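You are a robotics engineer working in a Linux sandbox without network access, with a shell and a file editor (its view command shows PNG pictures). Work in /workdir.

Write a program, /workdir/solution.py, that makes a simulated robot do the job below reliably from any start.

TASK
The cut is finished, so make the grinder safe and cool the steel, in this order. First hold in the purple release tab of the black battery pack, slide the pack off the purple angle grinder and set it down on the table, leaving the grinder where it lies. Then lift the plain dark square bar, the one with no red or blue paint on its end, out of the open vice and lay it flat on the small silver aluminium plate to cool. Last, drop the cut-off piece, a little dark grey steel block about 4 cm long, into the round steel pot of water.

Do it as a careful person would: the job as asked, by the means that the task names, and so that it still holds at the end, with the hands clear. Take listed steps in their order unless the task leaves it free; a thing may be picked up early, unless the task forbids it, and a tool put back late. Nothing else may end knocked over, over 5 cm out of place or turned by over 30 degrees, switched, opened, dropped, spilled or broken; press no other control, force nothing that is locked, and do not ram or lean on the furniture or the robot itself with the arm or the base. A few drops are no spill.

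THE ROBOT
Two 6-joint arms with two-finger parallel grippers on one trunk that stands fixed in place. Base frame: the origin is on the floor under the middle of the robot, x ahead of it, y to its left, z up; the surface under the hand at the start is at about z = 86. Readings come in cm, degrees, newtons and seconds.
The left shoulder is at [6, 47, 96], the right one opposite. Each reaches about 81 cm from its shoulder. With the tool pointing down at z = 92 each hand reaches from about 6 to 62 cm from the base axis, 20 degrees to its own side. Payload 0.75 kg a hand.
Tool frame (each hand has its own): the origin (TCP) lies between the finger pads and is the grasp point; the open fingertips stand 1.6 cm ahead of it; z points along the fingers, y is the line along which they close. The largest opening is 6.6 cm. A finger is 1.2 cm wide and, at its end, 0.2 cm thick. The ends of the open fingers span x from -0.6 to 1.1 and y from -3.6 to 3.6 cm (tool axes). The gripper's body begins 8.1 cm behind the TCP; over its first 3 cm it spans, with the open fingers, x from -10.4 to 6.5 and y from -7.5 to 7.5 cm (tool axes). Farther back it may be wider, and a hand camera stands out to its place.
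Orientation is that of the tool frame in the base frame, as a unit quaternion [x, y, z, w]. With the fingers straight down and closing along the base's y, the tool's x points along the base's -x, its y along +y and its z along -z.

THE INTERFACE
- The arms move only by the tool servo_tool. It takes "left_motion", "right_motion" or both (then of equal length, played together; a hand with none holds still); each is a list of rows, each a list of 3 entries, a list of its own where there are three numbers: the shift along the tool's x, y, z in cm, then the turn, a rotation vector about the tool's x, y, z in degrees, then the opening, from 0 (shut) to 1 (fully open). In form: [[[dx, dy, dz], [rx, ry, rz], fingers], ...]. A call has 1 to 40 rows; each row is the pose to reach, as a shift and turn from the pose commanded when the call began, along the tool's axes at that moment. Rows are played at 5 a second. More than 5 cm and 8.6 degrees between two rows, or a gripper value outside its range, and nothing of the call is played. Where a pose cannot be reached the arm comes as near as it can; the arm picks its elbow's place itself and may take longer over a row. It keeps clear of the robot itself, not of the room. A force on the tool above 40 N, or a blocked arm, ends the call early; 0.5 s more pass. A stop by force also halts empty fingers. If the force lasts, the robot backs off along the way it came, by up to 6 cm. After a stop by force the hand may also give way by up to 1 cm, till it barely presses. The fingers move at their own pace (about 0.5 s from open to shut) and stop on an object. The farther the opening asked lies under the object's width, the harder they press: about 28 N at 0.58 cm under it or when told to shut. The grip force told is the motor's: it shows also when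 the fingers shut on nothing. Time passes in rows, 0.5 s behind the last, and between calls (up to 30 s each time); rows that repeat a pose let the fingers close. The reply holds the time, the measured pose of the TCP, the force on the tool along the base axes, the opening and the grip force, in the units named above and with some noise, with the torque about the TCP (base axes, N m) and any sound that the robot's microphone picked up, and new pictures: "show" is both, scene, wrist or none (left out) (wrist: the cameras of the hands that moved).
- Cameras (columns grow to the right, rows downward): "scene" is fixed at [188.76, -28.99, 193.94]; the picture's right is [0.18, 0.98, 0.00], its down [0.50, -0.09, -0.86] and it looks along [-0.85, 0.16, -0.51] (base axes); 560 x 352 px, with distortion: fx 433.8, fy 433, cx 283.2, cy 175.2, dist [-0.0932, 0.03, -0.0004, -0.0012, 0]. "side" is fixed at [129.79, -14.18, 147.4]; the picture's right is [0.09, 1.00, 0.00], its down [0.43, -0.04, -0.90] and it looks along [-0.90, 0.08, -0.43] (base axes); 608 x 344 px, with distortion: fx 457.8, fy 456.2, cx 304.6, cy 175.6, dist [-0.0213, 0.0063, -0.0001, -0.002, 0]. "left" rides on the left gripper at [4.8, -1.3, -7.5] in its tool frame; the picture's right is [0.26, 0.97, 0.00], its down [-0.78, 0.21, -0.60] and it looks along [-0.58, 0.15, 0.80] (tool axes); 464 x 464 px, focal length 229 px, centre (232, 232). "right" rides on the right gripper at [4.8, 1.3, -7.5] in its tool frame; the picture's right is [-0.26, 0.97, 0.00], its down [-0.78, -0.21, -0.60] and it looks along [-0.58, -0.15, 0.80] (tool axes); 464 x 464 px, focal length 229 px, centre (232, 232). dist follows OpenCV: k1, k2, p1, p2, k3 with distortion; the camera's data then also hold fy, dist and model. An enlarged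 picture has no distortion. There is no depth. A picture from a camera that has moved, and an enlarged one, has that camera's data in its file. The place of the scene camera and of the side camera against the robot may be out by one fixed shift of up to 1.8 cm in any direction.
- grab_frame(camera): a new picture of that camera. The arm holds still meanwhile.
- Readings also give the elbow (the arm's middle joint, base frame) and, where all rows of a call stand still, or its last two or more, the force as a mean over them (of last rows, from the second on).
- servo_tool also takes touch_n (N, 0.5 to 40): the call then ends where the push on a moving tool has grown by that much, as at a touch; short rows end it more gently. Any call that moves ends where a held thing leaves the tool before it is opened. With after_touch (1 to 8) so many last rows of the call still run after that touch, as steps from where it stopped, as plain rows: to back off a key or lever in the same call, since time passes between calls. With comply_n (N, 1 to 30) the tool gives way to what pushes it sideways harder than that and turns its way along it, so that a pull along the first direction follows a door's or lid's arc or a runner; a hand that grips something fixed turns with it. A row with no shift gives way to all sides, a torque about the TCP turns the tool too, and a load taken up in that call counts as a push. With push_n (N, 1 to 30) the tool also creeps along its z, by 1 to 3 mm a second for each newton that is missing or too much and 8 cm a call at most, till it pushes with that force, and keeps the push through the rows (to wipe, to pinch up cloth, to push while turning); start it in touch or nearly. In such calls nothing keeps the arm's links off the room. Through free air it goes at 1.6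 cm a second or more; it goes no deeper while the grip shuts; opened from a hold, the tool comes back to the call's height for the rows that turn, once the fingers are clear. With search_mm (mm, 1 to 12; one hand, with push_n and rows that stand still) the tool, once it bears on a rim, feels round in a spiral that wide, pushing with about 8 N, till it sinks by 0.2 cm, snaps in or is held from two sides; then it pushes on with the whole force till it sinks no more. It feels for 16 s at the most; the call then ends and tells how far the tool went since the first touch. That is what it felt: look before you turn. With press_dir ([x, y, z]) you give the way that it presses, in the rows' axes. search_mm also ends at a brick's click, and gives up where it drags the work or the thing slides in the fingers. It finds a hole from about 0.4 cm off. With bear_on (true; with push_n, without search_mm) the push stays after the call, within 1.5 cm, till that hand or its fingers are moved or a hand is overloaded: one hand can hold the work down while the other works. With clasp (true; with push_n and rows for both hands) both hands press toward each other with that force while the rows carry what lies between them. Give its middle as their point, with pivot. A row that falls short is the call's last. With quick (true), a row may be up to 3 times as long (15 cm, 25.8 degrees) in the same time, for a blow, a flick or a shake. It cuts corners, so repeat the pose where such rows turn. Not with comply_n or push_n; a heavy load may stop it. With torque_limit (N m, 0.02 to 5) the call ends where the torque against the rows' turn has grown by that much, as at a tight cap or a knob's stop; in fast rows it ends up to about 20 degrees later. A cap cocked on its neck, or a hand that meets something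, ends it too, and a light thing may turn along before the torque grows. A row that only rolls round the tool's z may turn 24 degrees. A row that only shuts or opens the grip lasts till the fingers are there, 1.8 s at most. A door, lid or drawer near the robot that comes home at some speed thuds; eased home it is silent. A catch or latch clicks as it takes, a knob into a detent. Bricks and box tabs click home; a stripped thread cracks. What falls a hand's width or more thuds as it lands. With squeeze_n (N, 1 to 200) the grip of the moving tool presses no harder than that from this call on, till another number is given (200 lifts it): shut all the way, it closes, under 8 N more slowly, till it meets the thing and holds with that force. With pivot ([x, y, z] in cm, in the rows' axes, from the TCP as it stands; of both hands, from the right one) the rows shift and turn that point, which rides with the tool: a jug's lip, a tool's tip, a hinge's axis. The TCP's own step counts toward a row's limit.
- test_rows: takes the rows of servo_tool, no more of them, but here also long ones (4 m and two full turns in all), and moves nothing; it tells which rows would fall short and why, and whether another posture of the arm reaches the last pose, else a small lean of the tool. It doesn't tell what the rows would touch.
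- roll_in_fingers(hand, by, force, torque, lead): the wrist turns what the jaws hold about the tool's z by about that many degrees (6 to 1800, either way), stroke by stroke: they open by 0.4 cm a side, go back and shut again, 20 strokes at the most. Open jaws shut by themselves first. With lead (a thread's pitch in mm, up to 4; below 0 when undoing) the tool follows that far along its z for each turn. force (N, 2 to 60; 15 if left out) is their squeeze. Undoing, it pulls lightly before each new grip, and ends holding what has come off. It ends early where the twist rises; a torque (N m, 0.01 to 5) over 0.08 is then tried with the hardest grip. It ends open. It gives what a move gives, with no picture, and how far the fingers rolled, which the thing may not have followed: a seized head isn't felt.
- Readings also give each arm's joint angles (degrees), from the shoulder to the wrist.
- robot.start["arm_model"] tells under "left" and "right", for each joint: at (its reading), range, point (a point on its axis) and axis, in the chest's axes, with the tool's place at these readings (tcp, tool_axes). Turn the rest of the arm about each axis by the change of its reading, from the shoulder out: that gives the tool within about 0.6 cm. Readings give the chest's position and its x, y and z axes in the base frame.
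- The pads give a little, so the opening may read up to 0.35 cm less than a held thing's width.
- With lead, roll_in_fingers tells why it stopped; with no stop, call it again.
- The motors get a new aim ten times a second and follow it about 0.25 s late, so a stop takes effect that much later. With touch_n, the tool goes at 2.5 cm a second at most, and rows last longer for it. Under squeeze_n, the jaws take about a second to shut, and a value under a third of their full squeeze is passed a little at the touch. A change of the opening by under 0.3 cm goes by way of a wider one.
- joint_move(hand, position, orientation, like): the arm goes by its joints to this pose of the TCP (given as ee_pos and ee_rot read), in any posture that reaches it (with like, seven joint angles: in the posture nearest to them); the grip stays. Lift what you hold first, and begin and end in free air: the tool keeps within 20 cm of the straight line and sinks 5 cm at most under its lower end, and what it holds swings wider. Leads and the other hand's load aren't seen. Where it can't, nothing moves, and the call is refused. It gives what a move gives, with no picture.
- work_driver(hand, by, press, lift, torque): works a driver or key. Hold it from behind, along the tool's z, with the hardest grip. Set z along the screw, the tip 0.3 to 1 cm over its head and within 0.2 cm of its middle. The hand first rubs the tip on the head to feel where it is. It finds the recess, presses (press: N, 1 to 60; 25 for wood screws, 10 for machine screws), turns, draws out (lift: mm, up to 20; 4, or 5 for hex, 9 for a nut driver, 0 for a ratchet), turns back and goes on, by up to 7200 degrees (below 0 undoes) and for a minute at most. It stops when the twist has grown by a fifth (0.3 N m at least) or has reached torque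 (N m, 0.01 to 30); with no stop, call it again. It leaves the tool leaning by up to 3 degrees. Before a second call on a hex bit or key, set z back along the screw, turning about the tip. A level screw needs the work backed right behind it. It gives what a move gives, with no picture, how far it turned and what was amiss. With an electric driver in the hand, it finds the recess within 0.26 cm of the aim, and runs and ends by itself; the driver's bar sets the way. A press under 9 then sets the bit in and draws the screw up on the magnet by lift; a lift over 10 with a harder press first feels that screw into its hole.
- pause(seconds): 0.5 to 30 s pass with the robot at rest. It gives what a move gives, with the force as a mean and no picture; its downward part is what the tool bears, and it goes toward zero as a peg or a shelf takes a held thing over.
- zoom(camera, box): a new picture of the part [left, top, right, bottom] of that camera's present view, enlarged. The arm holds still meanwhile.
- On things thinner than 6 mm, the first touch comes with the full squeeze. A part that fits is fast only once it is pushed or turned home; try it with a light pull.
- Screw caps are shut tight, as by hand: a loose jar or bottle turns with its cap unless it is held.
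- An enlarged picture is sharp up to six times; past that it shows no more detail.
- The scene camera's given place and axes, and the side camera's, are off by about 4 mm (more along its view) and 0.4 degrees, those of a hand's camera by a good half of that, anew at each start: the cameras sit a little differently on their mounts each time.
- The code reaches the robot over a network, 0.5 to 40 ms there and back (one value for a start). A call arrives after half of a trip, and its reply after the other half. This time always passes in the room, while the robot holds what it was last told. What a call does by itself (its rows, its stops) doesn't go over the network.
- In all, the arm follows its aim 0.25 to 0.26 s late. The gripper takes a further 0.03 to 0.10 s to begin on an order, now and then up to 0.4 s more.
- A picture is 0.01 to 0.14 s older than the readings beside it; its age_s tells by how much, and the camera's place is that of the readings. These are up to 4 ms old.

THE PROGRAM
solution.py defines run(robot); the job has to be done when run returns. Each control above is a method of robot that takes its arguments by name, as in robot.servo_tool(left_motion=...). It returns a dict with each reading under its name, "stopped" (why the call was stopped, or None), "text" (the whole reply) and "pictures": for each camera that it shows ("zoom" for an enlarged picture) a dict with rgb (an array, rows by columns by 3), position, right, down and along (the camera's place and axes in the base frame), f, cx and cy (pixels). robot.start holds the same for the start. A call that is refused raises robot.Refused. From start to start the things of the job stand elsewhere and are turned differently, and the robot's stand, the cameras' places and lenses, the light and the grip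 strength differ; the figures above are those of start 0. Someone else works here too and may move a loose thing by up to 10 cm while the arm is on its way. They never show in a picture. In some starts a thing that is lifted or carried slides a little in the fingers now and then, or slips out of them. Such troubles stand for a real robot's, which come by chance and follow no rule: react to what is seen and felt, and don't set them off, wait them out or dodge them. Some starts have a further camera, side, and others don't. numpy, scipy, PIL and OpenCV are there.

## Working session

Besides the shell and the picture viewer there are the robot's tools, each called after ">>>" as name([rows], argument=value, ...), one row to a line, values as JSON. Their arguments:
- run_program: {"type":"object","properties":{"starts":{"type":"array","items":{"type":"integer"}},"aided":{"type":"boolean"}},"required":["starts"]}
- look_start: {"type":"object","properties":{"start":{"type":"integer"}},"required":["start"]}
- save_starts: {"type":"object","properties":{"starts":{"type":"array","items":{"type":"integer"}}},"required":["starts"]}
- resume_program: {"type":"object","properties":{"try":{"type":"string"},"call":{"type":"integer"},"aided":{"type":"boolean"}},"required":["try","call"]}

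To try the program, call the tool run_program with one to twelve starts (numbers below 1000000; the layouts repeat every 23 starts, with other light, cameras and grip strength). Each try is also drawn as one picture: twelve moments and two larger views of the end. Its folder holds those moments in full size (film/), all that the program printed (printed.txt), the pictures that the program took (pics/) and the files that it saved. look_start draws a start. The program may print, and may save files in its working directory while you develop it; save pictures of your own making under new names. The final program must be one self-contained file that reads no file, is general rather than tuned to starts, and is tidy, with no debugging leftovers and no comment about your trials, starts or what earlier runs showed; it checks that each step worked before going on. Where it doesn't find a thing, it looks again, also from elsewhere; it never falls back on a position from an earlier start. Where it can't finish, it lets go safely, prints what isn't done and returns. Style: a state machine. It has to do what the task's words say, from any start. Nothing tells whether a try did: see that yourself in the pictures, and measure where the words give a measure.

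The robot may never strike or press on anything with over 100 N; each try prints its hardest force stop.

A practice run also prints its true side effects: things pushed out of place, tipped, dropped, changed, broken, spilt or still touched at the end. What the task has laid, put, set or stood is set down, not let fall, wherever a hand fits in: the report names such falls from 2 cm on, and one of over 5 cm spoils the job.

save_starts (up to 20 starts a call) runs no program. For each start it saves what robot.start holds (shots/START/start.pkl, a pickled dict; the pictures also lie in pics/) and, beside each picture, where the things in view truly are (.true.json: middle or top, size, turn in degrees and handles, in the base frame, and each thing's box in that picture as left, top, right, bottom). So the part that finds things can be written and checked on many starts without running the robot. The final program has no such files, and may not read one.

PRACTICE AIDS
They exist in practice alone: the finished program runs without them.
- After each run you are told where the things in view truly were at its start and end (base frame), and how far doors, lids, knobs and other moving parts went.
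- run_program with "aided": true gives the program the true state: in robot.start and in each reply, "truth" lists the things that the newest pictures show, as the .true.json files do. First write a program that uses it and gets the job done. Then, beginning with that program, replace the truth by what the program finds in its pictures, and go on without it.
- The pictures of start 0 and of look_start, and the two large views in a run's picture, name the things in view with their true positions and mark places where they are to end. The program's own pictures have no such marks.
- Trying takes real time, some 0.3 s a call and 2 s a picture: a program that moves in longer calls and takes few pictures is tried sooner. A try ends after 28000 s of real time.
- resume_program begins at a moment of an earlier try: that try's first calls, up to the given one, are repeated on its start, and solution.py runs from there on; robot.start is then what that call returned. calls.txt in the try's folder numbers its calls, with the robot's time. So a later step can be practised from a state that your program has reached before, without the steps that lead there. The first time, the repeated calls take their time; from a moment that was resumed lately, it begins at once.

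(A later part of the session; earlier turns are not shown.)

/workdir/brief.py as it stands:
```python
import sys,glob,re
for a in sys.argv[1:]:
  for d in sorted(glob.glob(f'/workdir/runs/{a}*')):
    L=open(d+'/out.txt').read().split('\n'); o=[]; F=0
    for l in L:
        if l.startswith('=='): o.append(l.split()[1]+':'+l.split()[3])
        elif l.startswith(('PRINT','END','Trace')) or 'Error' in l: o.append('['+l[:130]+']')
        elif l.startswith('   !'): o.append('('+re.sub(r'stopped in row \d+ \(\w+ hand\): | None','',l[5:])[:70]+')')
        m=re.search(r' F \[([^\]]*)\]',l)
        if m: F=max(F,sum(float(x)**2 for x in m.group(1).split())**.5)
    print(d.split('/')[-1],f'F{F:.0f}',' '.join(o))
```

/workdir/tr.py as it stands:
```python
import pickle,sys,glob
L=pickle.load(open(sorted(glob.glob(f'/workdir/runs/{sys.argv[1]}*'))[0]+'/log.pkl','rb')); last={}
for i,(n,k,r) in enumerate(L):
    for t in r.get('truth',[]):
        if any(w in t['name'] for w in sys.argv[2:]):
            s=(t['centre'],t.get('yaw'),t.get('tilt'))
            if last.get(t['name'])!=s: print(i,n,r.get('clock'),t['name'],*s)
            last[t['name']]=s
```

>>> run_program(starts=[6,7,8,9,10,13,15,17,18,22], aided=true)

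```text
start 6: the program ran to its end; ended at 240 s after 102 calls; force stops 0; side effects: none; picture: runs/035_start6/film.png
truly, at the start (base frame, cm): angle grinder middle [52.4, -24.7, 90.8], turned 0.0 degrees; square steel bar middle [47.6, 2.5, 95.1], turned 90.0 degrees; aluminium coupon middle [48.0, 21.3, 86.2], turned -54.0 degrees; steel sample middle [36.9, 11.1, 86.6], turned -76.0 degrees; quench pot middle [33.0, 0.0, 92.5], turned 90.0 degrees; battery release tab middle [35.5, -20.5, 96.2], turned to -0.0 degrees (shut 0.0, open 14.0); battery pack middle [38.3, -20.5, 92.1], turned 0.0 degrees; ear defenders middle [40.0, 70.0, 90.1], turned 90.0 degrees; vice jaw middle [54.0, 0.0, 92.5], slid to 3.0 (shut 0.0, open 3.2)
truly, at the end (base frame, cm): angle grinder middle [52.7, -24.6, 90.8], turned 0.0 degrees; square steel bar middle [48.5, 21.3, 87.0], turned 125.0 degrees; aluminium coupon middle [48.8, 21.6, 86.2], turned -57.0 degrees; steel sample middle [32.9, 0.4, 87.0], turned -90.0 degrees; quench pot middle [33.0, 0.0, 92.5], turned 90.0 degrees; battery release tab middle [36.1, -32.0, 95.3], turned to -0.0 degrees (shut 0.0, open 14.0); battery pack middle [38.8, -32.0, 91.2], turned 0.0 degrees; ear defenders middle [40.0, 70.0, 90.1], turned 90.0 degrees
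truly, parts that move: battery release tab turns from 0 (shut) to 14 (open) degrees: -0 at the start, -0 to 14 on the way, -0 at the end; vice jaw slides from 0 (shut) to 32 (open) mm: 30 at the start, 30 to 30 on the way, 30 at the end; grinder switch slides from 0 (shut) to 12 (open) mm: 0 at the start, 0 to 0 on the way, 0 at the end; cut-off disc turns from 0 (shut) to 360 (open) degrees: 0 at the start, 0 to 0 on the way, -0 at the end; vice screw handle turns from 0 (shut) to 2880 (open) degrees: 2700 at the start, 2700 to 2700 on the way, 2700 at the end

start 7: the program ran to its end; ended at 306 s after 115 calls; force stops 0; side effects: none; picture: runs/035_start7/film.png
truly, at the start (base frame, cm): angle grinder middle [52.4, -24.7, 90.8], turned 0.0 degrees; square steel bar middle [47.6, 2.5, 95.1], turned 90.0 degrees; aluminium coupon middle [37.0, 24.1, 86.2], turned -167.0 degrees; steel sample middle [38.0, 10.1, 86.6], turned 66.0 degrees; quench pot middle [33.0, 0.0, 92.5], turned 90.0 degrees; battery release tab middle [35.5, -20.5, 96.2], turned to -0.0 degrees (shut 0.0, open 14.0); battery pack middle [38.3, -20.5, 92.1], turned 0.0 degrees; grinder switch middle [54.6, -23.9, 89.6], slid to 0.0 (shut 0.0, open 1.2); ear defenders middle [40.0, 70.0, 90.1], turned 90.0 degrees; vice jaw middle [54.0, 0.0, 92.5], slid to 3.0 (shut 0.0, open 3.2); cut-off disc middle [65.4, -20.5, 94.3], turned to 0.0 degrees (shut 0.0, open 360.0)
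truly, at the end (base frame, cm): angle grinder middle [52.7, -24.6, 90.8], turned 0.0 degrees; square steel bar middle [37.1, 24.1, 87.0], turned 59.0 degrees; aluminium coupon middle [36.5, 24.3, 86.2], turned -165.0 degrees; steel sample middle [33.5, -0.5, 87.0], turned 109.0 degrees; quench pot middle [33.0, 0.0, 92.5], turned 90.0 degrees; battery release tab middle [36.0, -33.6, 95.3], turned to -0.0 degrees (shut 0.0, open 14.0); battery pack middle [38.8, -33.6, 91.2], turned 0.0 degrees; ear defenders middle [40.0, 70.0, 90.1], turned 90.0 degrees
truly, parts that move: battery release tab turns from 0 (shut) to 14 (open) degrees: -0 at the start, -0 to 14 on the way, -0 at the end; grinder switch slides from 0 (shut) to 12 (open) mm: 0 at the start, 0 to 0 on the way, 0 at the end; vice jaw slides from 0 (shut) to 32 (open) mm: 30 at the start, 30 to 30 on the way, 30 at the end; cut-off disc turns from 0 (shut) to 360 (open) degrees: 0 at the start, 0 to 0 on the way, -0 at the end; vice screw handle turns from 0 (shut) to 2880 (open) degrees: 2700 at the start, 2700 to 2700 on the way, 2700 at the end

start 8: the program ran to its end; ended at 316 s after 123 calls; force stops 0; side effects: none; picture: runs/035_start8/film.png
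truly, at the start (base frame, cm): angle grinder middle [52.4, -24.7, 90.8], turned 0.0 degrees; square steel bar middle [47.6, 2.5, 95.1], turned 90.0 degrees; aluminium coupon middle [39.0, 33.5, 86.2], turned 140.0 degrees; steel sample middle [38.2, 12.7, 86.6], turned -120.0 degrees; quench pot middle [33.0, 0.0, 92.5], turned 90.0 degrees; battery release tab middle [35.5, -20.5, 96.2], turned to -0.0 degrees (shut 0.0, open 14.0); battery pack middle [38.3, -20.5, 92.1], turned 0.0 degrees; vice jaw middle [54.0, 0.0, 92.5], slid to 3.0 (shut 0.0, open 3.2)
truly, at the end (base frame, cm): angle grinder middle [52.8, -24.5, 90.8], turned 0.0 degrees; square steel bar middle [39.6, 33.4, 87.0], turned 140.0 degrees; aluminium coupon middle [39.6, 33.8, 86.2], turned 138.0 degrees; steel sample middle [33.6, 0.1, 87.0], turned -90.0 degrees; quench pot middle [33.0, 0.0, 92.5], turned 90.0 degrees; battery release tab middle [36.3, -33.5, 95.3], turned to -0.0 degrees (shut 0.0, open 14.0); battery pack middle [39.1, -33.4, 91.2], turned 1.0 degrees; ear defenders middle [40.0, 70.0, 90.1], turned 90.0 degrees
truly, parts that move: battery release tab turns from 0 (shut) to 14 (open) degrees: -0 at the start, -0 to 14 on the way, -0 at the end; vice jaw slides from 0 (shut) to 32 (open) mm: 30 at the start, 30 to 30 on the way, 30 at the end; grinder switch slides from 0 (shut) to 12 (open) mm: 0 at the start, 0 to 0 on the way, 0 at the end; cut-off disc turns from 0 (shut) to 360 (open) degrees: 0 at the start, 0 to 0 on the way, -0 at the end; vice screw handle turns from 0 (shut) to 2880 (open) degrees: 2700 at the start, 2700 to 2700 on the way, 2700 at the end

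start 9: the program ran to its end; ended at 330 s after 124 calls; force stops 0; side effects: none; picture: runs/035_start9/film.png
truly, at the start (base frame, cm): angle grinder middle [52.4, -24.7, 90.8], turned 0.0 degrees; square steel bar middle [47.6, 2.5, 95.1], turned 90.0 degrees; aluminium coupon middle [41.9, 35.0, 86.2], turned 85.0 degrees; steel sample middle [29.8, 12.6, 86.6], turned -42.0 degrees; quench pot middle [33.0, 0.0, 92.5], turned 90.0 degrees; battery release tab middle [35.5, -20.5, 96.2], turned to -0.0 degrees (shut 0.0, open 14.0); battery pack middle [38.3, -20.5, 92.1], turned 0.0 degrees; ear defenders middle [40.0, 70.0, 90.1], turned 90.0 degrees; vice jaw middle [54.0, 0.0, 92.5], slid to 3.0 (shut 0.0, open 3.2)
truly, at the end (base frame, cm): angle grinder middle [52.9, -24.5, 90.8], turned 0.0 degrees; square steel bar middle [41.8, 34.5, 87.0], turned 85.0 degrees; aluminium coupon middle [42.6, 34.7, 86.2], turned 83.0 degrees; quench pot middle [33.0, 0.0, 92.5], turned 90.0 degrees; battery release tab middle [33.9, -32.0, 95.3], turned to -0.0 degrees (shut 0.0, open 14.0); battery pack middle [36.7, -32.0, 91.2], turned 1.0 degrees; ear defenders middle [40.0, 70.0, 90.1], turned 90.0 degrees
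truly, parts that move: battery release tab turns from 0 (shut) to 14 (open) degrees: -0 at the start, -0 to 14 on the way, -0 at the end; vice jaw slides from 0 (shut) to 32 (open) mm: 30 at the start, 30 to 30 on the way, 30 at the end; grinder switch slides from 0 (shut) to 12 (open) mm: 0 at the start, 0 to 0 on the way, 0 at the end; cut-off disc turns from 0 (shut) to 360 (open) degrees: 0 at the start, 0 to 0 on the way, -0 at the end; vice screw handle turns from 0 (shut) to 2880 (open) degrees: 2700 at the start, 2700 to 2700 on the way, 2700 at the end

start 10: the program ran to its end; ended at 298 s after 107 calls; force stops 0; side effects: none; picture: runs/035_start10/film.png
truly, at the start (base frame, cm): angle grinder middle [52.4, -34.7, 90.8], turned 0.0 degrees; square steel bar middle [47.6, -7.5, 95.1], turned 90.0 degrees; aluminium coupon middle [51.2, 21.6, 86.2], turned 50.0 degrees; steel sample middle [33.5, 15.0, 86.6], turned 58.0 degrees; quench pot middle [33.0, -10.0, 92.5], turned 90.0 degrees; battery release tab middle [35.5, -30.5, 96.2], turned to -0.0 degrees (shut 0.0, open 14.0); battery pack middle [38.3, -30.5, 92.1], turned 0.0 degrees; ear defenders middle [40.0, 60.0, 90.1], turned 90.0 degrees; vice jaw middle [54.0, -10.0, 92.5], slid to 3.0 (shut 0.0, open 3.2); cut-off disc middle [65.4, -30.5, 94.3], turned to 0.0 degrees (shut 0.0, open 360.0)
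truly, at the end (base frame, cm): angle grinder middle [53.0, -34.6, 90.8], turned 0.0 degrees; square steel bar middle [51.0, 21.6, 87.0], turned 67.0 degrees; aluminium coupon middle [50.7, 21.7, 86.2], turned 53.0 degrees; steel sample middle [33.5, -11.3, 88.4], turned 65.0 degrees; quench pot middle [33.0, -10.0, 92.5], turned 90.0 degrees; battery release tab middle [36.0, -43.9, 95.3], turned to -0.0 degrees (shut 0.0, open 14.0); battery pack middle [38.8, -44.0, 91.2], turned 0.0 degrees; ear defenders middle [40.0, 60.0, 90.1], turned 90.0 degrees
truly, parts that move: battery release tab turns from 0 (shut) to 14 (open) degrees: -0 at the start, -0 to 14 on the way, -0 at the end; vice jaw slides from 0 (shut) to 32 (open) mm: 30 at the start, 30 to 30 on the way, 30 at the end; cut-off disc turns from 0 (shut) to 360 (open) degrees: 0 at the start, 0 to 0 on the way, 0 at the end; vice screw handle turns from 0 (shut) to 2880 (open) degrees: 2700 at the start, 2700 to 2700 on the way, 2700 at the end; grinder switch slides from 0 (shut) to 12 (open) mm: 0 at the start, 0 to 0 on the way, 0 at the end

start 13: the program ran to its end; ended at 283 s after 109 calls; force stops 0; side effects: none; picture: runs/035_start13/film.png
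truly, at the start (base frame, cm): angle grinder middle [52.4, -24.7, 90.8], turned 0.0 degrees; square steel bar middle [47.6, 2.5, 95.1], turned 90.0 degrees; aluminium coupon middle [58.5, 34.2, 86.2], turned 68.0 degrees; steel sample middle [36.0, 9.5, 86.6], turned 161.0 degrees; quench pot middle [33.0, 0.0, 92.5], turned 90.0 degrees; battery release tab middle [35.5, -20.5, 96.2], turned to -0.0 degrees (shut 0.0, open 14.0); battery pack middle [38.3, -20.5, 92.1], turned 0.0 degrees; vice jaw middle [54.0, 0.0, 92.5], slid to 3.0 (shut 0.0, open 3.2); grinder switch middle [54.6, -23.9, 89.6], slid to 0.0 (shut 0.0, open 1.2)
truly, at the end (base frame, cm): angle grinder middle [52.8, -24.6, 90.8], turned 0.0 degrees; square steel bar middle [58.4, 34.1, 87.0], turned -113.0 degrees; aluminium coupon middle [58.4, 34.3, 86.2], turned 67.0 degrees; steel sample middle [30.4, 3.5, 87.0], turned -158.0 degrees; quench pot middle [33.0, 0.0, 92.5], turned 90.0 degrees; battery release tab middle [36.8, -33.8, 95.3], turned to -0.0 degrees (shut 0.0, open 14.0); battery pack middle [39.6, -33.8, 91.2], turned 0.0 degrees; ear defenders middle [40.0, 70.0, 90.1], turned 90.0 degrees
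truly, parts that move: battery release tab turns from 0 (shut) to 14 (open) degrees: -0 at the start, -0 to 14 on the way, -0 at the end; vice jaw slides from 0 (shut) to 32 (open) mm: 30 at the start, 30 to 30 on the way, 30 at the end; grinder switch slides from 0 (shut) to 12 (open) mm: 0 at the start, 0 to 0 on the way, 0 at the end; cut-off disc turns from 0 (shut) to 360 (open) degrees: 0 at the start, 0 to 0 on the way, 0 at the end; vice screw handle turns from 0 (shut) to 2880 (open) degrees: 2700 at the start, 2700 to 2700 on the way, 2700 at the end

start 15: the program ran to its end; ended at 353 s after 138 calls; force stops 0; side effects: none; picture: runs/035_start15/film.png
truly, at the start (base frame, cm): angle grinder middle [52.4, -24.7, 90.8], turned 0.0 degrees; square steel bar middle [47.6, 2.5, 95.1], turned 90.0 degrees; aluminium coupon middle [60.9, 27.0, 86.2], turned 179.0 degrees; steel sample middle [43.8, 17.7, 86.6], turned -163.0 degrees; quench pot middle [33.0, 0.0, 92.5], turned 90.0 degrees; battery release tab middle [35.5, -20.5, 96.2], turned to -0.0 degrees (shut 0.0, open 14.0); battery pack middle [38.3, -20.5, 92.1], turned 0.0 degrees; vice jaw middle [54.0, 0.0, 92.5], slid to 3.0 (shut 0.0, open 3.2)
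truly, at the end (base frame, cm): angle grinder middle [53.2, -24.5, 90.8], turned 0.0 degrees; square steel bar middle [61.1, 27.1, 87.0], turned 179.0 degrees; aluminium coupon middle [60.9, 27.1, 86.2], turned 178.0 degrees; steel sample middle [33.2, 0.5, 87.0], turned -158.0 degrees; quench pot middle [33.0, 0.0, 92.5], turned 90.0 degrees; battery release tab middle [36.6, -34.1, 95.3], turned to -0.0 degrees (shut 0.0, open 14.0); battery pack middle [39.4, -34.0, 91.2], turned 1.0 degrees; ear defenders middle [40.0, 70.0, 90.1], turned 90.0 degrees
truly, parts that move: battery release tab turns from 0 (shut) to 14 (open) degrees: -0 at the start, -0 to 14 on the way, -0 at the end; vice jaw slides from 0 (shut) to 32 (open) mm: 30 at the start, 30 to 30 on the way, 30 at the end; cut-off disc turns from 0 (shut) to 360 (open) degrees: 0 at the start, 0 to 0 on the way, 0 at the end; vice screw handle turns from 0 (shut) to 2880 (open) degrees: 2700 at the start, 2700 to 2700 on the way, 2700 at the end; grinder switch slides from 0 (shut) to 12 (open) mm: 0 at the start, 0 to 0 on the way, 0 at the end
free_pack: the pack does not come free
grip_piece: the piece is no longer there

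start 17: the program ran to its end; ended at 297 s after 102 calls; force stops 0; side effects: none; picture: runs/035_start17/film.png
truly, at the start (base frame, cm): angle grinder middle [52.4, -34.7, 90.8], turned 0.0 degrees; square steel bar middle [47.6, -7.5, 95.1], turned 90.0 degrees; aluminium coupon middle [43.4, 26.2, 86.2], turned -173.0 degrees; steel sample middle [35.3, 11.2, 86.6], turned 116.0 degrees; quench pot middle [33.0, -10.0, 92.5], turned 90.0 degrees; battery release tab middle [35.5, -30.5, 96.2], turned to -0.0 degrees (shut 0.0, open 14.0); battery pack middle [38.3, -30.5, 92.1], turned 0.0 degrees; ear defenders middle [40.0, 60.0, 90.1], turned 90.0 degrees; vice jaw middle [54.0, -10.0, 92.5], slid to 3.0 (shut 0.0, open 3.2); cut-off disc middle [65.4, -30.5, 94.3], turned to 0.0 degrees (shut 0.0, open 360.0)
truly, at the end (base frame, cm): angle grinder middle [52.8, -34.6, 90.8], turned 0.0 degrees; square steel bar middle [43.6, 26.0, 87.0], turned -174.0 degrees; aluminium coupon middle [43.5, 26.2, 86.2], turned -173.0 degrees; steel sample middle [33.6, -12.3, 87.0], turned 93.0 degrees; quench pot middle [33.0, -10.0, 92.5], turned 90.0 degrees; battery release tab middle [32.4, -42.2, 95.3], turned to -0.0 degrees (shut 0.0, open 14.0); battery pack middle [35.2, -42.2, 91.2], turned 0.0 degrees; ear defenders middle [40.0, 60.0, 90.1], turned 90.0 degrees
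truly, parts that move: battery release tab turns from 0 (shut) to 14 (open) degrees: -0 at the start, -0 to 14 on the way, -0 at the end; vice jaw slides from 0 (shut) to 32 (open) mm: 30 at the start, 30 to 30 on the way, 30 at the end; cut-off disc turns from 0 (shut) to 360 (open) degrees: 0 at the start, 0 to 0 on the way, -0 at the end; vice screw handle turns from 0 (shut) to 2880 (open) degrees: 2700 at the start, 2700 to 2700 on the way, 2700 at the end; grinder switch slides from 0 (shut) to 12 (open) mm: 0 at the start, 0 to 0 on the way, 0 at the end

start 18: the program ran to its end; ended at 726 s after 249 calls; force stops 0; side effects: none; picture: runs/035_start18/film.png
truly, at the start (base frame, cm): angle grinder middle [52.4, -34.7, 90.8], turned 0.0 degrees; square steel bar middle [47.6, -7.5, 95.1], turned 90.0 degrees; aluminium coupon middle [49.4, 27.5, 86.2], turned -165.0 degrees; steel sample middle [34.0, 12.5, 86.6], turned -51.0 degrees; quench pot middle [33.0, -10.0, 92.5], turned 90.0 degrees; battery release tab middle [35.5, -30.5, 96.2], turned to -0.0 degrees (shut 0.0, open 14.0); battery pack middle [38.3, -30.5, 92.1], turned 0.0 degrees; ear defenders middle [40.0, 60.0, 90.1], turned 90.0 degrees; vice jaw middle [54.0, -10.0, 92.5], slid to 3.0 (shut 0.0, open 3.2)
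truly, at the end (base frame, cm): angle grinder middle [52.8, -34.6, 90.8], turned 0.0 degrees; square steel bar middle [50.1, 27.9, 87.0], turned -167.0 degrees; aluminium coupon middle [49.5, 28.1, 86.2], turned -167.0 degrees; steel sample middle [35.2, -10.9, 87.0], turned -24.0 degrees; quench pot middle [33.0, -10.0, 92.5], turned 90.0 degrees; battery release tab middle [35.7, -42.6, 95.3], turned to -0.0 degrees (shut 0.0, open 14.0); battery pack middle [38.5, -42.7, 91.2], turned -1.0 degrees; ear defenders middle [40.0, 60.0, 90.1], turned 90.0 degrees
truly, parts that move: battery release tab turns from 0 (shut) to 14 (open) degrees: -0 at the start, -0 to 14 on the way, -0 at the end; vice jaw slides from 0 (shut) to 32 (open) mm: 30 at the start, 30 to 30 on the way, 30 at the end; grinder switch slides from 0 (shut) to 12 (open) mm: 0 at the start, 0 to 0 on the way, 0 at the end; cut-off disc turns from 0 (shut) to 360 (open) degrees: 0 at the start, 0 to 0 on the way, 0 at the end; vice screw handle turns from 0 (shut) to 2880 (open) degrees: 2700 at the start, 2700 to 2700 on the way, 2700 at the end
grip_piece: there is no way to grip the piece
check_piece: the piece is nowhere to be seen

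start 22: the program ran to its end; ended at 266 s after 107 calls; force stops 0; side effects: none; picture: runs/035_start22/film.png
truly, at the start (base frame, cm): angle grinder middle [52.4, -24.7, 90.8], turned 0.0 degrees; square steel bar middle [47.6, 2.5, 95.1], turned 90.0 degrees; aluminium coupon middle [60.1, 31.0, 86.2], turned 118.0 degrees; steel sample middle [32.6, 18.2, 86.6], turned -165.0 degrees; quench pot middle [33.0, 0.0, 92.5], turned 90.0 degrees; battery release tab middle [35.5, -20.5, 96.2], turned to -0.0 degrees (shut 0.0, open 14.0); battery pack middle [38.3, -20.5, 92.1], turned 0.0 degrees; vice jaw middle [54.0, 0.0, 92.5], slid to 3.0 (shut 0.0, open 3.2)
truly, at the end (base frame, cm): angle grinder middle [52.8, -24.6, 90.8], turned 0.0 degrees; square steel bar middle [60.2, 31.0, 87.0], turned 119.0 degrees; aluminium coupon middle [60.2, 31.0, 86.2], turned 118.0 degrees; steel sample middle [33.5, 0.1, 87.0], turned 156.0 degrees; quench pot middle [33.0, 0.0, 92.5], turned 90.0 degrees; battery release tab middle [32.2, -31.5, 95.3], turned to -0.0 degrees (shut 0.0, open 14.0); battery pack middle [35.0, -31.5, 91.2], turned 0.0 degrees; ear defenders middle [40.0, 70.0, 90.1], turned 90.0 degrees
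truly, parts that move: battery release tab turns from 0 (shut) to 14 (open) degrees: -0 at the start, -0 to 14 on the way, -0 at the end; vice jaw slides from 0 (shut) to 32 (open) mm: 30 at the start, 30 to 30 on the way, 30 at the end; cut-off disc turns from 0 (shut) to 360 (open) degrees: 0 at the start, 0 to 0 on the way, 0 at the end; vice screw handle turns from 0 (shut) to 2880 (open) degrees: 2700 at the start, 2700 to 2700 on the way, 2700 at the end; grinder switch slides from 0 (shut) to 12 (open) mm: 0 at the start, 0 to 0 on the way, 0 at the end
```

```bash
cd /workdir && python brief.py 035
```

```text
035_start10 F36 survey:0 find_pack:2 plan_pack:3 grip_pack:9 (17 click) free_pack:17 (20 pop) slide_pack:20 set_pack:24 check_pack:34 find_bar:35 grip_bar:37 lay_bar:54 check_bar:68 find_piece:69 grip_piece:69 drop_piece:78 check_piece:88 finish:105 [END t 615]
035_start13 F27 survey:0 find_pack:2 plan_pack:3 grip_pack:12 (22 click) free_pack:22 (25 pop) slide_pack:25 set_pack:29 check_pack:38 find_bar:39 grip_bar:41 lay_bar:57 check_bar:73 find_piece:74 grip_piece:79 drop_piece:88 check_piece:98 finish:107 [END t 605]
035_start15 F28 survey:0 find_pack:2 plan_pack:3 grip_pack:11 (19 click) free_pack:19 [PRINT free_pack: the pack does not come free] recover:29 find_pack:35 check_pack:35 plan_pack:39 grip_pack:39 (49 click) free_pack:49 (52 pop) slide_pack:52 set_pack:56 check_pack:66 find_bar:67 grip_bar:69 lay_bar:83 check_bar:99 find_piece:100 grip_piece:100 [PRINT grip_piece: the piece is no longer there] recover:103 find_piece:105 grip_piece:106 drop_piece:116 check_piece:127 finish:136 [END t 716]
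035_start17 F32 survey:0 find_pack:2 plan_pack:3 grip_pack:10 (19 click) free_pack:19 (22 pop) slide_pack:22 set_pack:26 check_pack:37 find_bar:38 grip_bar:40 lay_bar:55 check_bar:70 find_piece:71 grip_piece:71 drop_piece:81 check_piece:91 finish:100 [END t 708]
035_start18 F29 survey:0 find_pack:2 plan_pack:3 grip_pack:10 (21 click) free_pack:21 (24 pop) slide_pack:24 set_pack:28 check_pack:38 find_bar:39 grip_bar:41 lay_bar:58 check_bar:73 find_piece:74 grip_piece:75 drop_piece:87 drop_piece:95 check_piece:105 grip_piece:151 [PRINT grip_piece: there is no way to grip the piece] recover:151 find_piece:152 check_piece:152 [PRINT check_piece: the piece is nowhere to be seen] recover:238 find_piece:239 check_piece:239 finish:247 [END t 1300]
035_start22 F26 survey:0 find_pack:2 plan_pack:3 grip_pack:15 (26 click) free_pack:26 (29 pop) slide_pack:29 set_pack:33 check_pack:43 find_bar:44 grip_bar:46 lay_bar:61 check_bar:76 find_piece:77 grip_piece:77 drop_piece:86 check_piece:97 finish:105 [END t 540]
035_start6 F27 survey:0 find_pack:2 plan_pack:3 grip_pack:10 (21 click) free_pack:21 (24 pop) slide_pack:24 set_pack:28 check_pack:38 find_bar:39 grip_bar:40 lay_bar:55 check_bar:71 find_piece:72 grip_piece:72 drop_piece:80 check_piece:91 finish:100 [END t 508]
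035_start7 F26 survey:0 find_pack:2 plan_pack:3 grip_pack:9 (17 click) free_pack:17 (20 pop) slide_pack:20 set_pack:24 check_pack:34 find_bar:35 grip_bar:36 lay_bar:50 check_bar:65 find_piece:66 grip_piece:66 find_piece:72 grip_piece:85 drop_piece:93 check_piece:104 finish:113 [END t 655]
035_start8 F26 survey:0 find_pack:2 plan_pack:3 grip_pack:12 (21 click) free_pack:21 (24 pop) slide_pack:24 set_pack:28 check_pack:37 find_bar:38 grip_bar:40 lay_bar:57 check_bar:73 find_piece:74 grip_piece:74 find_piece:78 grip_piece:91 drop_piece:103 check_piece:113 finish:121 [END t 663]
035_start9 F26 survey:0 find_pack:2 plan_pack:3 grip_pack:9 (19 click) free_pack:19 (22 pop) slide_pack:22 set_pack:26 check_pack:36 find_bar:37 grip_bar:38 lay_bar:54 check_bar:69 find_piece:70 grip_piece:91 drop_piece:103 check_piece:114 finish:122 [END t 682]
```

View /workdir/runs/035_start9/film.png

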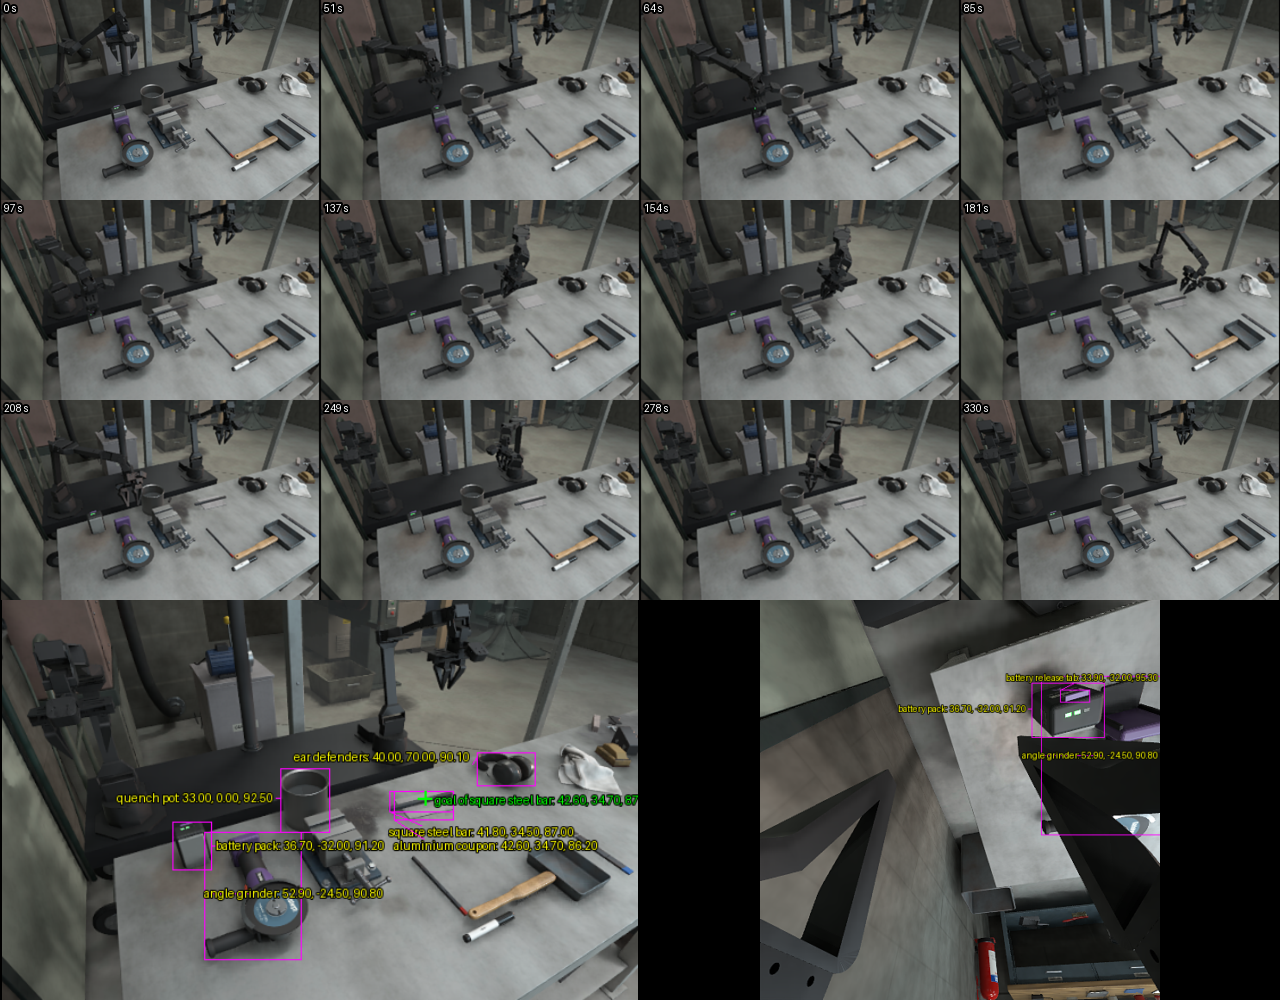

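```bash
cd /workdir && python tr.py 035_start9 sample | tail -5; echo; python tr.py 035_start18 sample pot| tail -12; echo; sed -n '/== drop_piece/,/== recover/p' runs/035_start18/out.txt | grep -v '^   view' | cut -c1-220 | head -90
```

```text
105 servo_tool 286.5 steel sample [31.9, 1.3, 106.3] -30.0 4
106 servo_tool 287.8 steel sample [32.2, 0.6, 102.6] -31.0 1
109 servo_tool 292.2 steel sample [32.8, 0.2, 97.8] -30.0 1
112 servo_tool 296.4 steel sample [33.2, -0.1, 95.1] -30.0 1
113 servo_tool 298.3 steel sample [33.5, -0.3, 87.0] -39.0 0

0 start 0.0 steel sample [34.0, 12.5, 86.6] -51.0 0
0 start 0.0 quench pot [33.0, -10.0, 92.5] 90.0 0
85 servo_tool 226.4 steel sample [34.1, 12.6, 86.6] -52.0 0
86 servo_tool 228.7 steel sample [34.1, 12.5, 89.3] -52.0 0
87 servo_tool 230.5 steel sample [33.9, 12.5, 93.4] -52.0 0
89 servo_tool 236.5 steel sample [31.2, -7.0, 103.4] -60.0 35
92 servo_tool 241.0 steel sample [32.6, -9.1, 100.2] -60.0 35
95 servo_tool 246.7 steel sample [31.2, -6.9, 103.4] -60.0 35
97 servo_tool 248.9 steel sample [31.3, -6.8, 103.4] -60.0 35
100 servo_tool 253.2 steel sample [32.6, -9.4, 100.5] -60.0 36
103 servo_tool 256.8 steel sample [33.4, -10.6, 98.2] -60.0 35
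104 servo_tool 258.7 steel sample [35.2, -10.9, 87.0] -24.0 90

== drop_piece call 87 t 566
   firm pot False 0.00 0.00 [0.53 0.76 0.  ]
   firm pot True 0.77 0.00 [0.52 0.76 0.  ]
   raised [-0.05 -0.01  5.  ] [-0.12 -0.05  5.  ]
   go left [ 31.52  -5.76 104.43] z [ 0.29 -0.5  -0.82] q [64. 22. 69.  0. 54.  5.] err [-0.16  0.09 -0.16]
   firm pot True 0.69 0.00 [0.51 0.79 0.  ]
   sees pot True 0.69 [0.51 0.79 0.  ]
   firm pot True 0.69 0.00 [0.51 0.79 0.  ]
      line 92 [ 32.79  -7.97 100.75] err [-0.04  0.12  0.16] [-0.03 -0.24  0.04] F [-9.9 18.7 -4.1] w 1.10
   firm pot False 0.57 0.00 [0.51 0.79 0.  ]
   leads pot 0.61[0.58 0.86 0.  ] 0.34[9.02 4.84 0.  ] 0.16[-9.24 -4.98  0.  ]
   sees pot True 0.58 [0.51 0.8  0.  ]
   firm pot False 0.58 0.00 [0.51 0.8  0.  ]
      line 95 [ 31.5   -5.74 104.43] err [-0.11  0.1  -0.35] [0.27 0.33 0.03] F [ 10.1 -21.2   2.7] w 1.10
== drop_piece call 95 t 603
   firm pot True 0.79 0.00 [0.51 0.8  0.  ]
   go left [ 31.5   -5.73 104.43] z [ 0.29 -0.5  -0.82] q [65. 22. 69. -1. 54.  5.] err [ 0.08  0.22 -0.26]
   firm pot True 0.70 0.00 [0.5 0.8 0. ]
   sees pot True 0.70 [0.5 0.8 0. ]
   firm pot True 0.70 0.00 [0.5 0.8 0. ]
      line 100 [ 32.78  -7.96 100.75] err [ 0.   -0.13  0.49] [-0.73 -0.12 -0.21] F [-10.   19.7  -4.8] w 1.10
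   firm pot True 0.60 0.00 [0.5 0.8 0. ]
   sees pot True 0.60 [0.5 0.8 0. ]
   firm pot True 0.60 0.00 [0.5 0.8 0. ]
      line 103 [33.5 -9.2 98.7] err [ 0.17 -0.17  0.24] [-0.2  -0.27  0.03] F [-8.  17.  -1.6] w 1.10
   held [('steel sa', [33.4, -10.6, 98.2], 35)]
      grip 2.40 2.37
      line 105 [ 32.28  -6.86 103.03] err [ 0.16 -0.05  0.05] [-0.13 -0.48  0.16] F [ 10.6 -22.2   2.5] w 2.37
   let go
== check_piece call 105 t 635
   raised [-0.11 -0.03  5.  ] [-0.03  0.1   4.99]
   go right [ 31.01 -13.5  111.07] z [ 0.  0. -1.] q [ 53.  14.  63.  -2. 106.  -5.] err [-0.01  0.14  0.23]
   inpot 0.44[ -7.01   6.54 -88.88][0.] 0.41[  1.29   3.52 -60.29][0.45] 0.31[ 2.53 -2.04 31.15][0.34]
   go right [ 29.63  -9.24 111.25] z [ 0.34  0.   -0.94] q [  66.   12.   68.  -21.   96. -114.] err [-0.08  0.06 -0.02]
   inpot 0.67[ -6.97  -2.89 -31.01][0.01 0.  ] 0.38[-6.25  6.39 73.29][0. 0.] 0.27[  1.27   3.41 -60.28][0.44 0.14]
   go right [ 33.57 -13.15 111.25] z [-0.    0.34 -0.94] q [ 44.   6.  75.  12.  88. 137.] err [ 0.03 -0.04  0.08]
   inpot 0.44[ -6.65  -3.1  -25.99][0.24 0.   0.  ] 0.29[-6.55  6.04 71.15][0. 0. 0.] 0.25[ -0.45  -1.6  -75.29][0.23 0.22 0.32]
   go right [ 28.58  -9.26 111.07] z [ 0.  0. -1.] q [ 59.  19.  55.  -2. 110.  61.] err [ 0.   -0.05  0.2 ]
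   inpot 0.44[ -6.71  -3.04 -25.99][0.22 0.   0.   0.17] 0.29[-7.05  5.44 73.29][-0.08  0.    0.   -0.04] 0.24[  0.75   3.7  -70.28][0.25 0.2  0.18 0.41]
   firm piece False -0.05 0.00 [ -0.99   0.61 -36.06]
   firm piece False 0.00 0.00 [ -0.99   0.61 -36.06]
   go right [ 29.9  -12.78 111.07] z [ 0.  0. -1.] q [ 55.  13.  63.  -3. 107.  27.] err [ 0.22 -0.09  0.15]
   firm piece False -0.09 0.00 [ -0.99   0.61 -36.06]
   leads piece 0.42[-6.07 -3.93 28.28] 0.30[-13.29  -4.73  51.16] 0.30[-13.91  -0.71  76.87]
   sees piece False -0.09 [ -0.99   0.61 -36.06]
   go right [ 34.21 -14.19 111.25] z [-0.    0.34 -0.94] q [ 43.   5.  77.  12.  88. 135.] err [-0.03 -0.12 -0.06]
   firm piece False -0.06 0.00 [ -0.99   0.61 -36.06]
   leads piece 0.31[-12.63   2.31 -66.  ] 0.30[-2.83  7.41 35.43] 0.27[ 0.91 -5.59 46.15]
   sees piece False -0.06 [ -0.99   0.61 -36.06]
   leads piece 0.41[-2.47  7.48 33.29] 0.39[10.65 34.56 39.  ] 0.38[-4.99  6.78 41.87]
   go right [ 39.35 -14.89 107.85] z [-0.17  0.3  -0.94] q [ 35.  20.  62.  18.  99. -80.] err [ 0.16  0.07 -0.03]
   leads piece 0.39[  6.53  -3.56 -58.85] 0.31[-9.53 -4.96  9.7 ] 0.28[-2.43  7.36 25.44]
   sees piece False
   go left [ 42.23  23.66 106.26] z [ 0.34  0.   -0.94] q [  38.    2.   89.   -9.   73. -141.] err [-0.06  0.05 -0.14]
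   leads piece 0.43[  6.04  40.23 -48.86] 0.38[19.99 40.22 36.95] 0.31[ 22.22  44.33 -51.  ]
   sees piece False
   go left [ 21.33   1.01 103.85] z [ 0.3  -0.17 -0.94] q [ 77.  15.  76. -11.  75.  48.] err [-0.11 -0.06  0.01]
   leads piece 0.39[-13.18  -2.38  21.16] 0.34[-2.73  7.34 23.3 ] 0.32[-6.59 -4.46 26.84]
   sees piece False
   go left [ 39.01  10.33 103.8 ] z [-0.   -0.64 -0.77] q [ 35.  10.  91.  41.  59. 111.] err [ 0.06  0.09 -0.11]
   leads piece 0.54[  5.25  -0.4  -62.43] 0.47[-5.02  6.58 46.15] 0.37[-7.02  4.66 77.57]
   sees piece True 0.53 [  5.24  -0.39 -62.34]
== grip_piece call 151 t 817
   grip None
PRINT grip_piece: there is no way to grip the piece
== recover call 151 t 823
```

```bash
cd /workdir && sed -n '/== grip_pack/,/== set_pack/p' runs/035_start15/out.txt | cut -c1-220 | head -90
```

```text
== grip_pack call 11 t 163
   go right [ 37.22 -20.71 105.45] z [ 0.  0. -1.] q [ 39.   9.  79.   4.  89. -53.] err [0.02 0.17 0.21]
   view 7 call 13 right grind 0.78/140 vice 0.74/102 pot 0.68/50 bar 0.80/33 plate 0.75/19 piece 0.59/7 [ 1.28  0.09 -0.14 -3.82  1.97  3.01] 0.41
   firm grinder with pack True 0.78 0.00 [-0.81 -0.17  0.06]
   sees grinder with pack True 0.78 [-0.81 -0.17  0.06]
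   firm grinder with pack True 0.78 0.00 [-0.81 -0.17  0.06]
      line 14 [ 37.21 -20.69 100.45] err [ 0.   -0.05 -0.  ] [0.02 0.01 0.5 ] F [0.7 0.4 6.2] w 6.61
   view 8 call 15 right grind 0.81/155 vice 0.74/105 pot 0.71/57 bar 0.85/30 plate 0.49/8 piece 0.42/7 [ 1.34  0.07 -0.09 -3.9   1.89  3.  ] 0.40
   firm grinder with pack True 0.81 0.00 [-0.8  -0.15  0.07]
   sees grinder with pack True 0.81 [-0.8  -0.15  0.07]
   firm grinder with pack True 0.81 0.00 [-0.8  -0.15  0.07]
      line 16 [ 37.22 -20.67  99.75] err [-0.02  0.04  0.01] [-0.21  0.15  0.16] F [1.4 0.8 6.6] w 6.61
      line 17 [ 37.22 -20.67  97.45] err [ 0.13 -0.12 -0.11] [-0.08 -0.   -0.43] F [1.1 0.5 6.3] w 6.61
      line 18 [ 37.58 -20.67  96.13] err [ 0.1  -0.08  0.65] [ 0.51 -0.99 -0.13] F [-13.8  -8.7   4.9] w 6.54
   ! 19 None click
      grip 0 5.46
== free_pack call 19 t 193
      line 20 [ 38.28 -20.67  95.93] err [-0.34  0.03  0.75] [ 0.42 -0.46 -0.11] F [-23.6 -11.2   7.5] w 5.47
      line 21 [ 38.39 -20.67  96.06] err [-0.08  0.18  0.8 ] [ 0.6  -0.74 -0.2 ] F [-19.4  -8.6   6. ] w 5.52
      line 22 [ 38.51 -20.67  96.19] err [-0.08  0.15  0.77] [ 0.48 -1.61 -0.18] F [-20.8  -9.7   5.6] w 5.63
      line 23 [ 38.63 -20.67  96.31] err [-0.14  0.13  0.77] [ 0.47 -0.95 -0.01] F [-20.8  -8.5   5.2] w 5.72
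      line 24 [ 38.77 -20.67  96.43] err [-0.18  0.16  0.81] [ 0.42 -0.88 -0.03] F [-24.1 -10.7   5.3] w 5.75
      line 25 [ 38.88 -20.67  95.93] err [-0.54  0.22  1.49] [ 1.3  -0.59 -0.34] F [ 3.7  5.  18.3] w 5.44
      line 26 [ 38.99 -20.67  96.06] err [-0.47  0.28  1.2 ] [ 0.93 -0.56 -0.04] F [-24.  -11.1   9.1] w 5.54
      line 27 [ 39.11 -20.67  96.19] err [-0.5   0.35  0.85] [ 0.38 -0.19  0.2 ] F [-24.4 -12.1   6.5] w 5.65
      line 28 [ 39.23 -20.67  96.31] err [-0.42  0.38  0.8 ] [ 0.52 -0.45  0.02] F [-23.4  -8.7   6. ] w 5.75
      line 29 [ 39.37 -20.67  96.43] err [-0.43  0.38  0.83] [ 0.51 -0.61 -0.  ] F [-23.8  -9.7   5.6] w 5.78
PRINT free_pack: the pack does not come free
== recover call 29 t 223
      line 30 [ 37.76 -20.74  97.71] err [ 0.38 -0.07 -0.05] [ 0.49 -0.84  0.41] F [22.3 14.3  2.7] w 5.42
      line 31 [ 38.14 -20.8   97.31] err [ 0.06 -0.04  0.27] [ 0.05 -0.44 -0.12] F [ 9.1  5.1 14.2] w 5.41
      line 32 [ 38.14 -20.8   96.96] err [ 0.06 -0.05  0.61] [ 0.23 -0.69 -0.16] F [ 8.5  4.7 21.9] w 5.41
      grip 6.60 6.60
      line 35 [ 38.76 -20.94 102.13] err [-0.04 -0.1  -0.03] [-0.64 -0.   -0.84] F [-9.  -5.4 -7.9] w 6.60
   let go
== find_pack call 35 t 237
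== check_pack call 35 t 237
   view 9 call 36 scene vice 0.83/169 pot 0.92/42 bar 0.73/50 grind 0.65/139 pack 0.56/61
   firm pack False 0.56 0.00 [-0.19 -0.16  2.19]
   go right [ 38.51 -24.19 106.28] z [ 0.  0. -1.] q [ 34.   8.  81.   4.  91. -58.] err [-0.1  -0.09 -0.36]
   view 10 call 39 scene vice 0.83/167 pot 0.93/42 bar 0.72/50 grind 0.64/145 pack 0.79/69
   view 11 call 39 right vice 0.75/113 pot 0.70/46 bar 0.81/29 plate 0.71/19 piece 0.45/7 grind 0.53/57 pack 0.03/63 [ 1.29  0.09 -0.13 -3.91  1.91  2.99] 0.39
   firm pack False 0.42 0.00 [-2.12 -0.4  -0.29]
   leads pack 0.57[-0.72 -0.18 -0.63] 0.40[  -4.47    3.34 -178.97] 0.32[4.32 0.1  1.92]
   sees pack True 0.79 [-0.77 -0.24 -0.05]
   firm grinder True 0.64 0.00 [-0.82 -0.33  0.38]
   firm grinder True 0.64 0.00 [-0.82 -0.33  0.38]
== plan_pack call 39 t 337
== grip_pack call 39 t 337
   go right [ 37.65 -20.75 105.45] z [ 0.  0. -1.] q [ 38.  10.  78.   4.  90. -55.] err [ 0.17  0.14 -0.12]
   view 12 call 41 right vice 0.76/103 pot 0.69/50 bar 0.82/33 plate 0.79/19 piece 0.60/8 grind 0.74/57 pack 0.85/81 [ 1.27  0.07 -0.15 -3.89  1.97  3.02] 0.38
   firm pack True 0.85 0.00 [-0.78 -0.24 -0.16]
   sees pack True 0.85 [-0.78 -0.24 -0.16]
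   firm pack True 0.85 0.00 [-0.78 -0.24 -0.16]
      line 42 [ 37.64 -20.75 100.45] err [ 0.02 -0.02 -0.07] [-0.23 -0.11 -0.07] F [ 1.3 -1.2  5.7] w 6.60
   view 13 call 43 right vice 0.73/107 pot 0.68/54 bar 0.89/32 plate 0.45/6 piece 0.38/8 grind 0.80/42 pack 0.82/111 [ 1.28  0.   -0.01 -3.92  1.93  3.03] 0.38
   firm pack True 0.82 0.00 [-0.79 -0.24 -0.26]
   sees pack True 0.82 [-0.79 -0.24 -0.26]
   firm pack True 0.82 0.00 [-0.79 -0.24 -0.26]
      line 44 [ 37.63 -20.74  99.75] err [ 0.03  0.1  -0.09] [0.02 0.01 0.09] F [1.1 0.9 5.8] w 6.60
      line 45 [ 37.63 -20.74  99.75] err [-0.04 -0.19 -0.18] [-0.38  0.33  0.01] F [10.2  9.8  1.4] w 6.60
      line 46 [ 37.63 -20.74  99.75] err [0.02 0.05 0.1 ] [ 0.16 -0.   -0.02] F [ 1.   0.3 -8.2] w 6.60
      line 47 [ 37.63 -20.74  97.45] err [-0.08 -0.03 -0.08] [-0.08 -0.33 -0.24] F [2.  1.6 7.4] w 6.60
      line 48 [ 37.99 -20.74  96.13] err [-0.    0.07  0.64] [ 0.5  -0.43 -0.15] F [-15.3  -8.7   5.8] w 6.53
   ! 49 None click
      grip 0 5.48
== free_pack call 49 t 381
      line 50 [ 38.77 -20.72  95.93] err [-0.26  0.26  0.81] [ 0.28 -0.46  0.09] F [-22.6 -11.3   7.1] w 5.49
      line 51 [ 38.88 -20.72  96.06] err [-0.3   0.33  0.73] [ 0.07 -0.75  0.06] F [-20.7  -8.7   6.8] w 5.56
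   ! 52 None pop
      line 52 [ 39.   -20.72  96.19] err [-0.2   0.34  0.78] [ 0.82 -0.97 -0.18] F [-17.2  -7.5   8.6] w 5.52
== slide_pack call 52 t 386
      line 53 [ 38.07 -20.73  99.48] err [ 0.05 -0.05 -1.21] [-1.16  0.91 -0.1 ] F [16.8 11.7 -5.7] w 5.43
   held [('battery ', [38.5, -20.7, 93.4], 3)]
   view 14 call 55 scene vice 0.84/166 pot 0.92/45 bar 0.72/50 grind 0.51/119
   view 15 call 55 right vice 0.77/72 pot 0.57/39 bar 0.85/27 plate 0.56/7 piece 0.35/6 grind 0.79/14 [ 1.09 -0.02 -0.03 -4.    1.95  2.79] 0.39
      line 56 [ 38.07 -20.73 105.98] err [-0.04 -0.04  0.09] [ 0.16 -0.2   0.  ] F [  0.2   0.  -14. ] w 5.43
== set_pack call 56 t 400
```

```bash
cd /workdir && cat mont.py; sed -n '/== check_piece/,/== grip_piece/p' runs/035_start18/out.txt | grep '^   view' | head -14 | cut -c1-150; tail -22 runs/035_start18/out.txt | cut -c1-200
```

```text
import sys,cv2,numpy as np
def mont(files,out,cols,scale=1.0):
    ims=[cv2.imread(f) if isinstance(f,str) else f for f in files]
    h=max(i.shape[0] for i in ims); w=max(i.shape[1] for i in ims)
    rows=(len(ims)+cols-1)//cols
    M=np.zeros((rows*h,cols*w,3),np.uint8)
    for k,i in enumerate(ims):
        M[k//cols*h:k//cols*h+i.shape[0],k%cols*w:k%cols*w+i.shape[1]]=i
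    if scale!=1: M=cv2.resize(M,None,fx=scale,fy=scale,interpolation=cv2.INTER_CUBIC if scale>1 else cv2.INTER_AREA)
    cv2.imwrite(out,M)
if __name__=='__main__':
    mont(sys.argv[4:],sys.argv[1],int(sys.argv[2]),float(sys.argv[3]))
   view 37 call 111 scene vice 0.87/235 pot 0.77/116 grind 0.72/43
   view 38 call 111 right vice 0.63/41 pot 0.81/88 plate 0.74/26 grind 0.79/37 bar 0.78/29 piece -0.00/12 [ 0.14 -0.06 -0.26  2.43 -3.03 -2.01] 0.30
   view 39 call 115 scene vice 0.87/235 pot 0.76/116 grind 0.74/43
   view 40 call 115 right vice 0.68/33 pot 0.83/95 plate 0.90/6 grind 0.91/14 bar 0.65/3 piece -0.08/10 [ 0.25  0.06 -0.36  2.37 -3.1  -2.16] 0.29
   view 41 call 120 scene vice 0.86/235 pot 0.75/116 grind 0.72/43
   view 42 call 120 right vice 0.80/118 pot 0.90/98 grind 0.78/21 pack 0.77/57 piece -0.08/8 [ 0.22  0.09 -0.34  2.45 -3.07 -2.07] 0.28
   view 43 call 123 scene vice 0.87/235 pot 0.76/116 grind 0.72/43
   view 44 call 123 right vice 0.63/97 pot 0.81/86 grind 0.68/29 pack 0.91/11 piece -0.05/12 [ 0.08  0.09 -0.38  2.56 -3.04 -2.06] 0.29
   view 45 call 124 scene vice 0.86/237 pot 0.75/115 grind 0.72/55 pack 0.79/5
   view 46 call 127 scene vice 0.86/237 pot 0.75/115 grind 0.72/55 pack 0.78/5
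   view 47 call 127 right vice 0.64/102 pot 0.79/83 grind 0.83/34 pack 0.66/10 piece -0.09/11 [ 0.05  0.06 -0.41  2.5  -2.98 -2.1 ] 0.29
   view 48 call 131 scene vice 0.86/237 pot 0.74/115 grind 0.72/55 pack 0.79/5
   view 49 call 131 right vice 0.82/119 pot 0.90/101 grind 0.83/22 pack 0.76/57 piece -0.06/9 [ 0.1   0.1  -0.43  2.55 -2.89 -2.11] 0.28
   view 50 call 133 scene vice 0.84/246 pot 0.86/75 grind 0.69/115 pack 0.70/57
   sees piece False
   go right [ 53.88 -48.88 103.85] z [ 0.17  0.3  -0.94] q [-10.  18.  72.  16.  86. -68.] err [ 0.02 -0.13 -0.23]
   view 99 call 238 scene vice 0.76/50 grind 0.59/160 pack 0.75/16
   view 100 call 238 right vice 0.39/3 grind 0.65/79 pack 0.89/10 [-0.11  0.38 -0.28  2.3  -3.14 -2.53] 0.31
   leads piece 0.38[ 28.68 -15.81  16.85] 0.38[ 30.08 -25.2  -89.57] 0.36[ 26.37 -21.57   9.  ]
   sees piece False
PRINT check_piece: the piece is nowhere to be seen
== recover call 238 t 1264
      grip 2.40 2.37
   let go
== find_piece call 239 t 1268
== check_piece call 239 t 1268
   go right [ 31.24 -13.58 111.07] z [ 0.  0. -1.] q [ 53.  13.  63.  -2. 107.  -5.] err [ 0.11 -0.18  0.13]
   view 101 call 243 scene vice 0.86/237 pot 0.74/115 grind 0.69/43
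   view 102 call 243 right vice 0.58/42 pot 0.84/85 plate 0.71/26 grind 0.79/38 bar 0.78/28 [-0.05  0.28 -0.45  2.44 -3.19 -2.33] 0.25
   inpot 0.50[ -6.81   6.69 -88.88][0.] 0.40[  1.49  -0.77 -67.43][0.51] 0.33[ 2.87 -2.35 33.29][0.16]
   go right [ 29.83  -9.27 111.25] z [ 0.34  0.   -0.94] q [  66.   11.   67.  -21.   96. -114.] err [-0.25  0.08  0.2 ]
   view 103 call 247 scene vice 0.86/237 pot 0.74/115 grind 0.70/43
   view 104 call 247 right vice 0.67/33 pot 0.85/95 plate 0.90/7 grind 0.92/14 bar 0.58/4 [ 0.    0.31 -0.49  2.44 -3.21 -2.5 ] 0.26
   inpot 0.66[ -6.93  -2.68 -26.73][0.25 0.  ] 0.39[-6.31  6.08 71.15][0. 0.] 0.30[ 2.85 -3.5  60.43][-0.01  0.  ]
== finish call 247 t 1291
END t 1300
```

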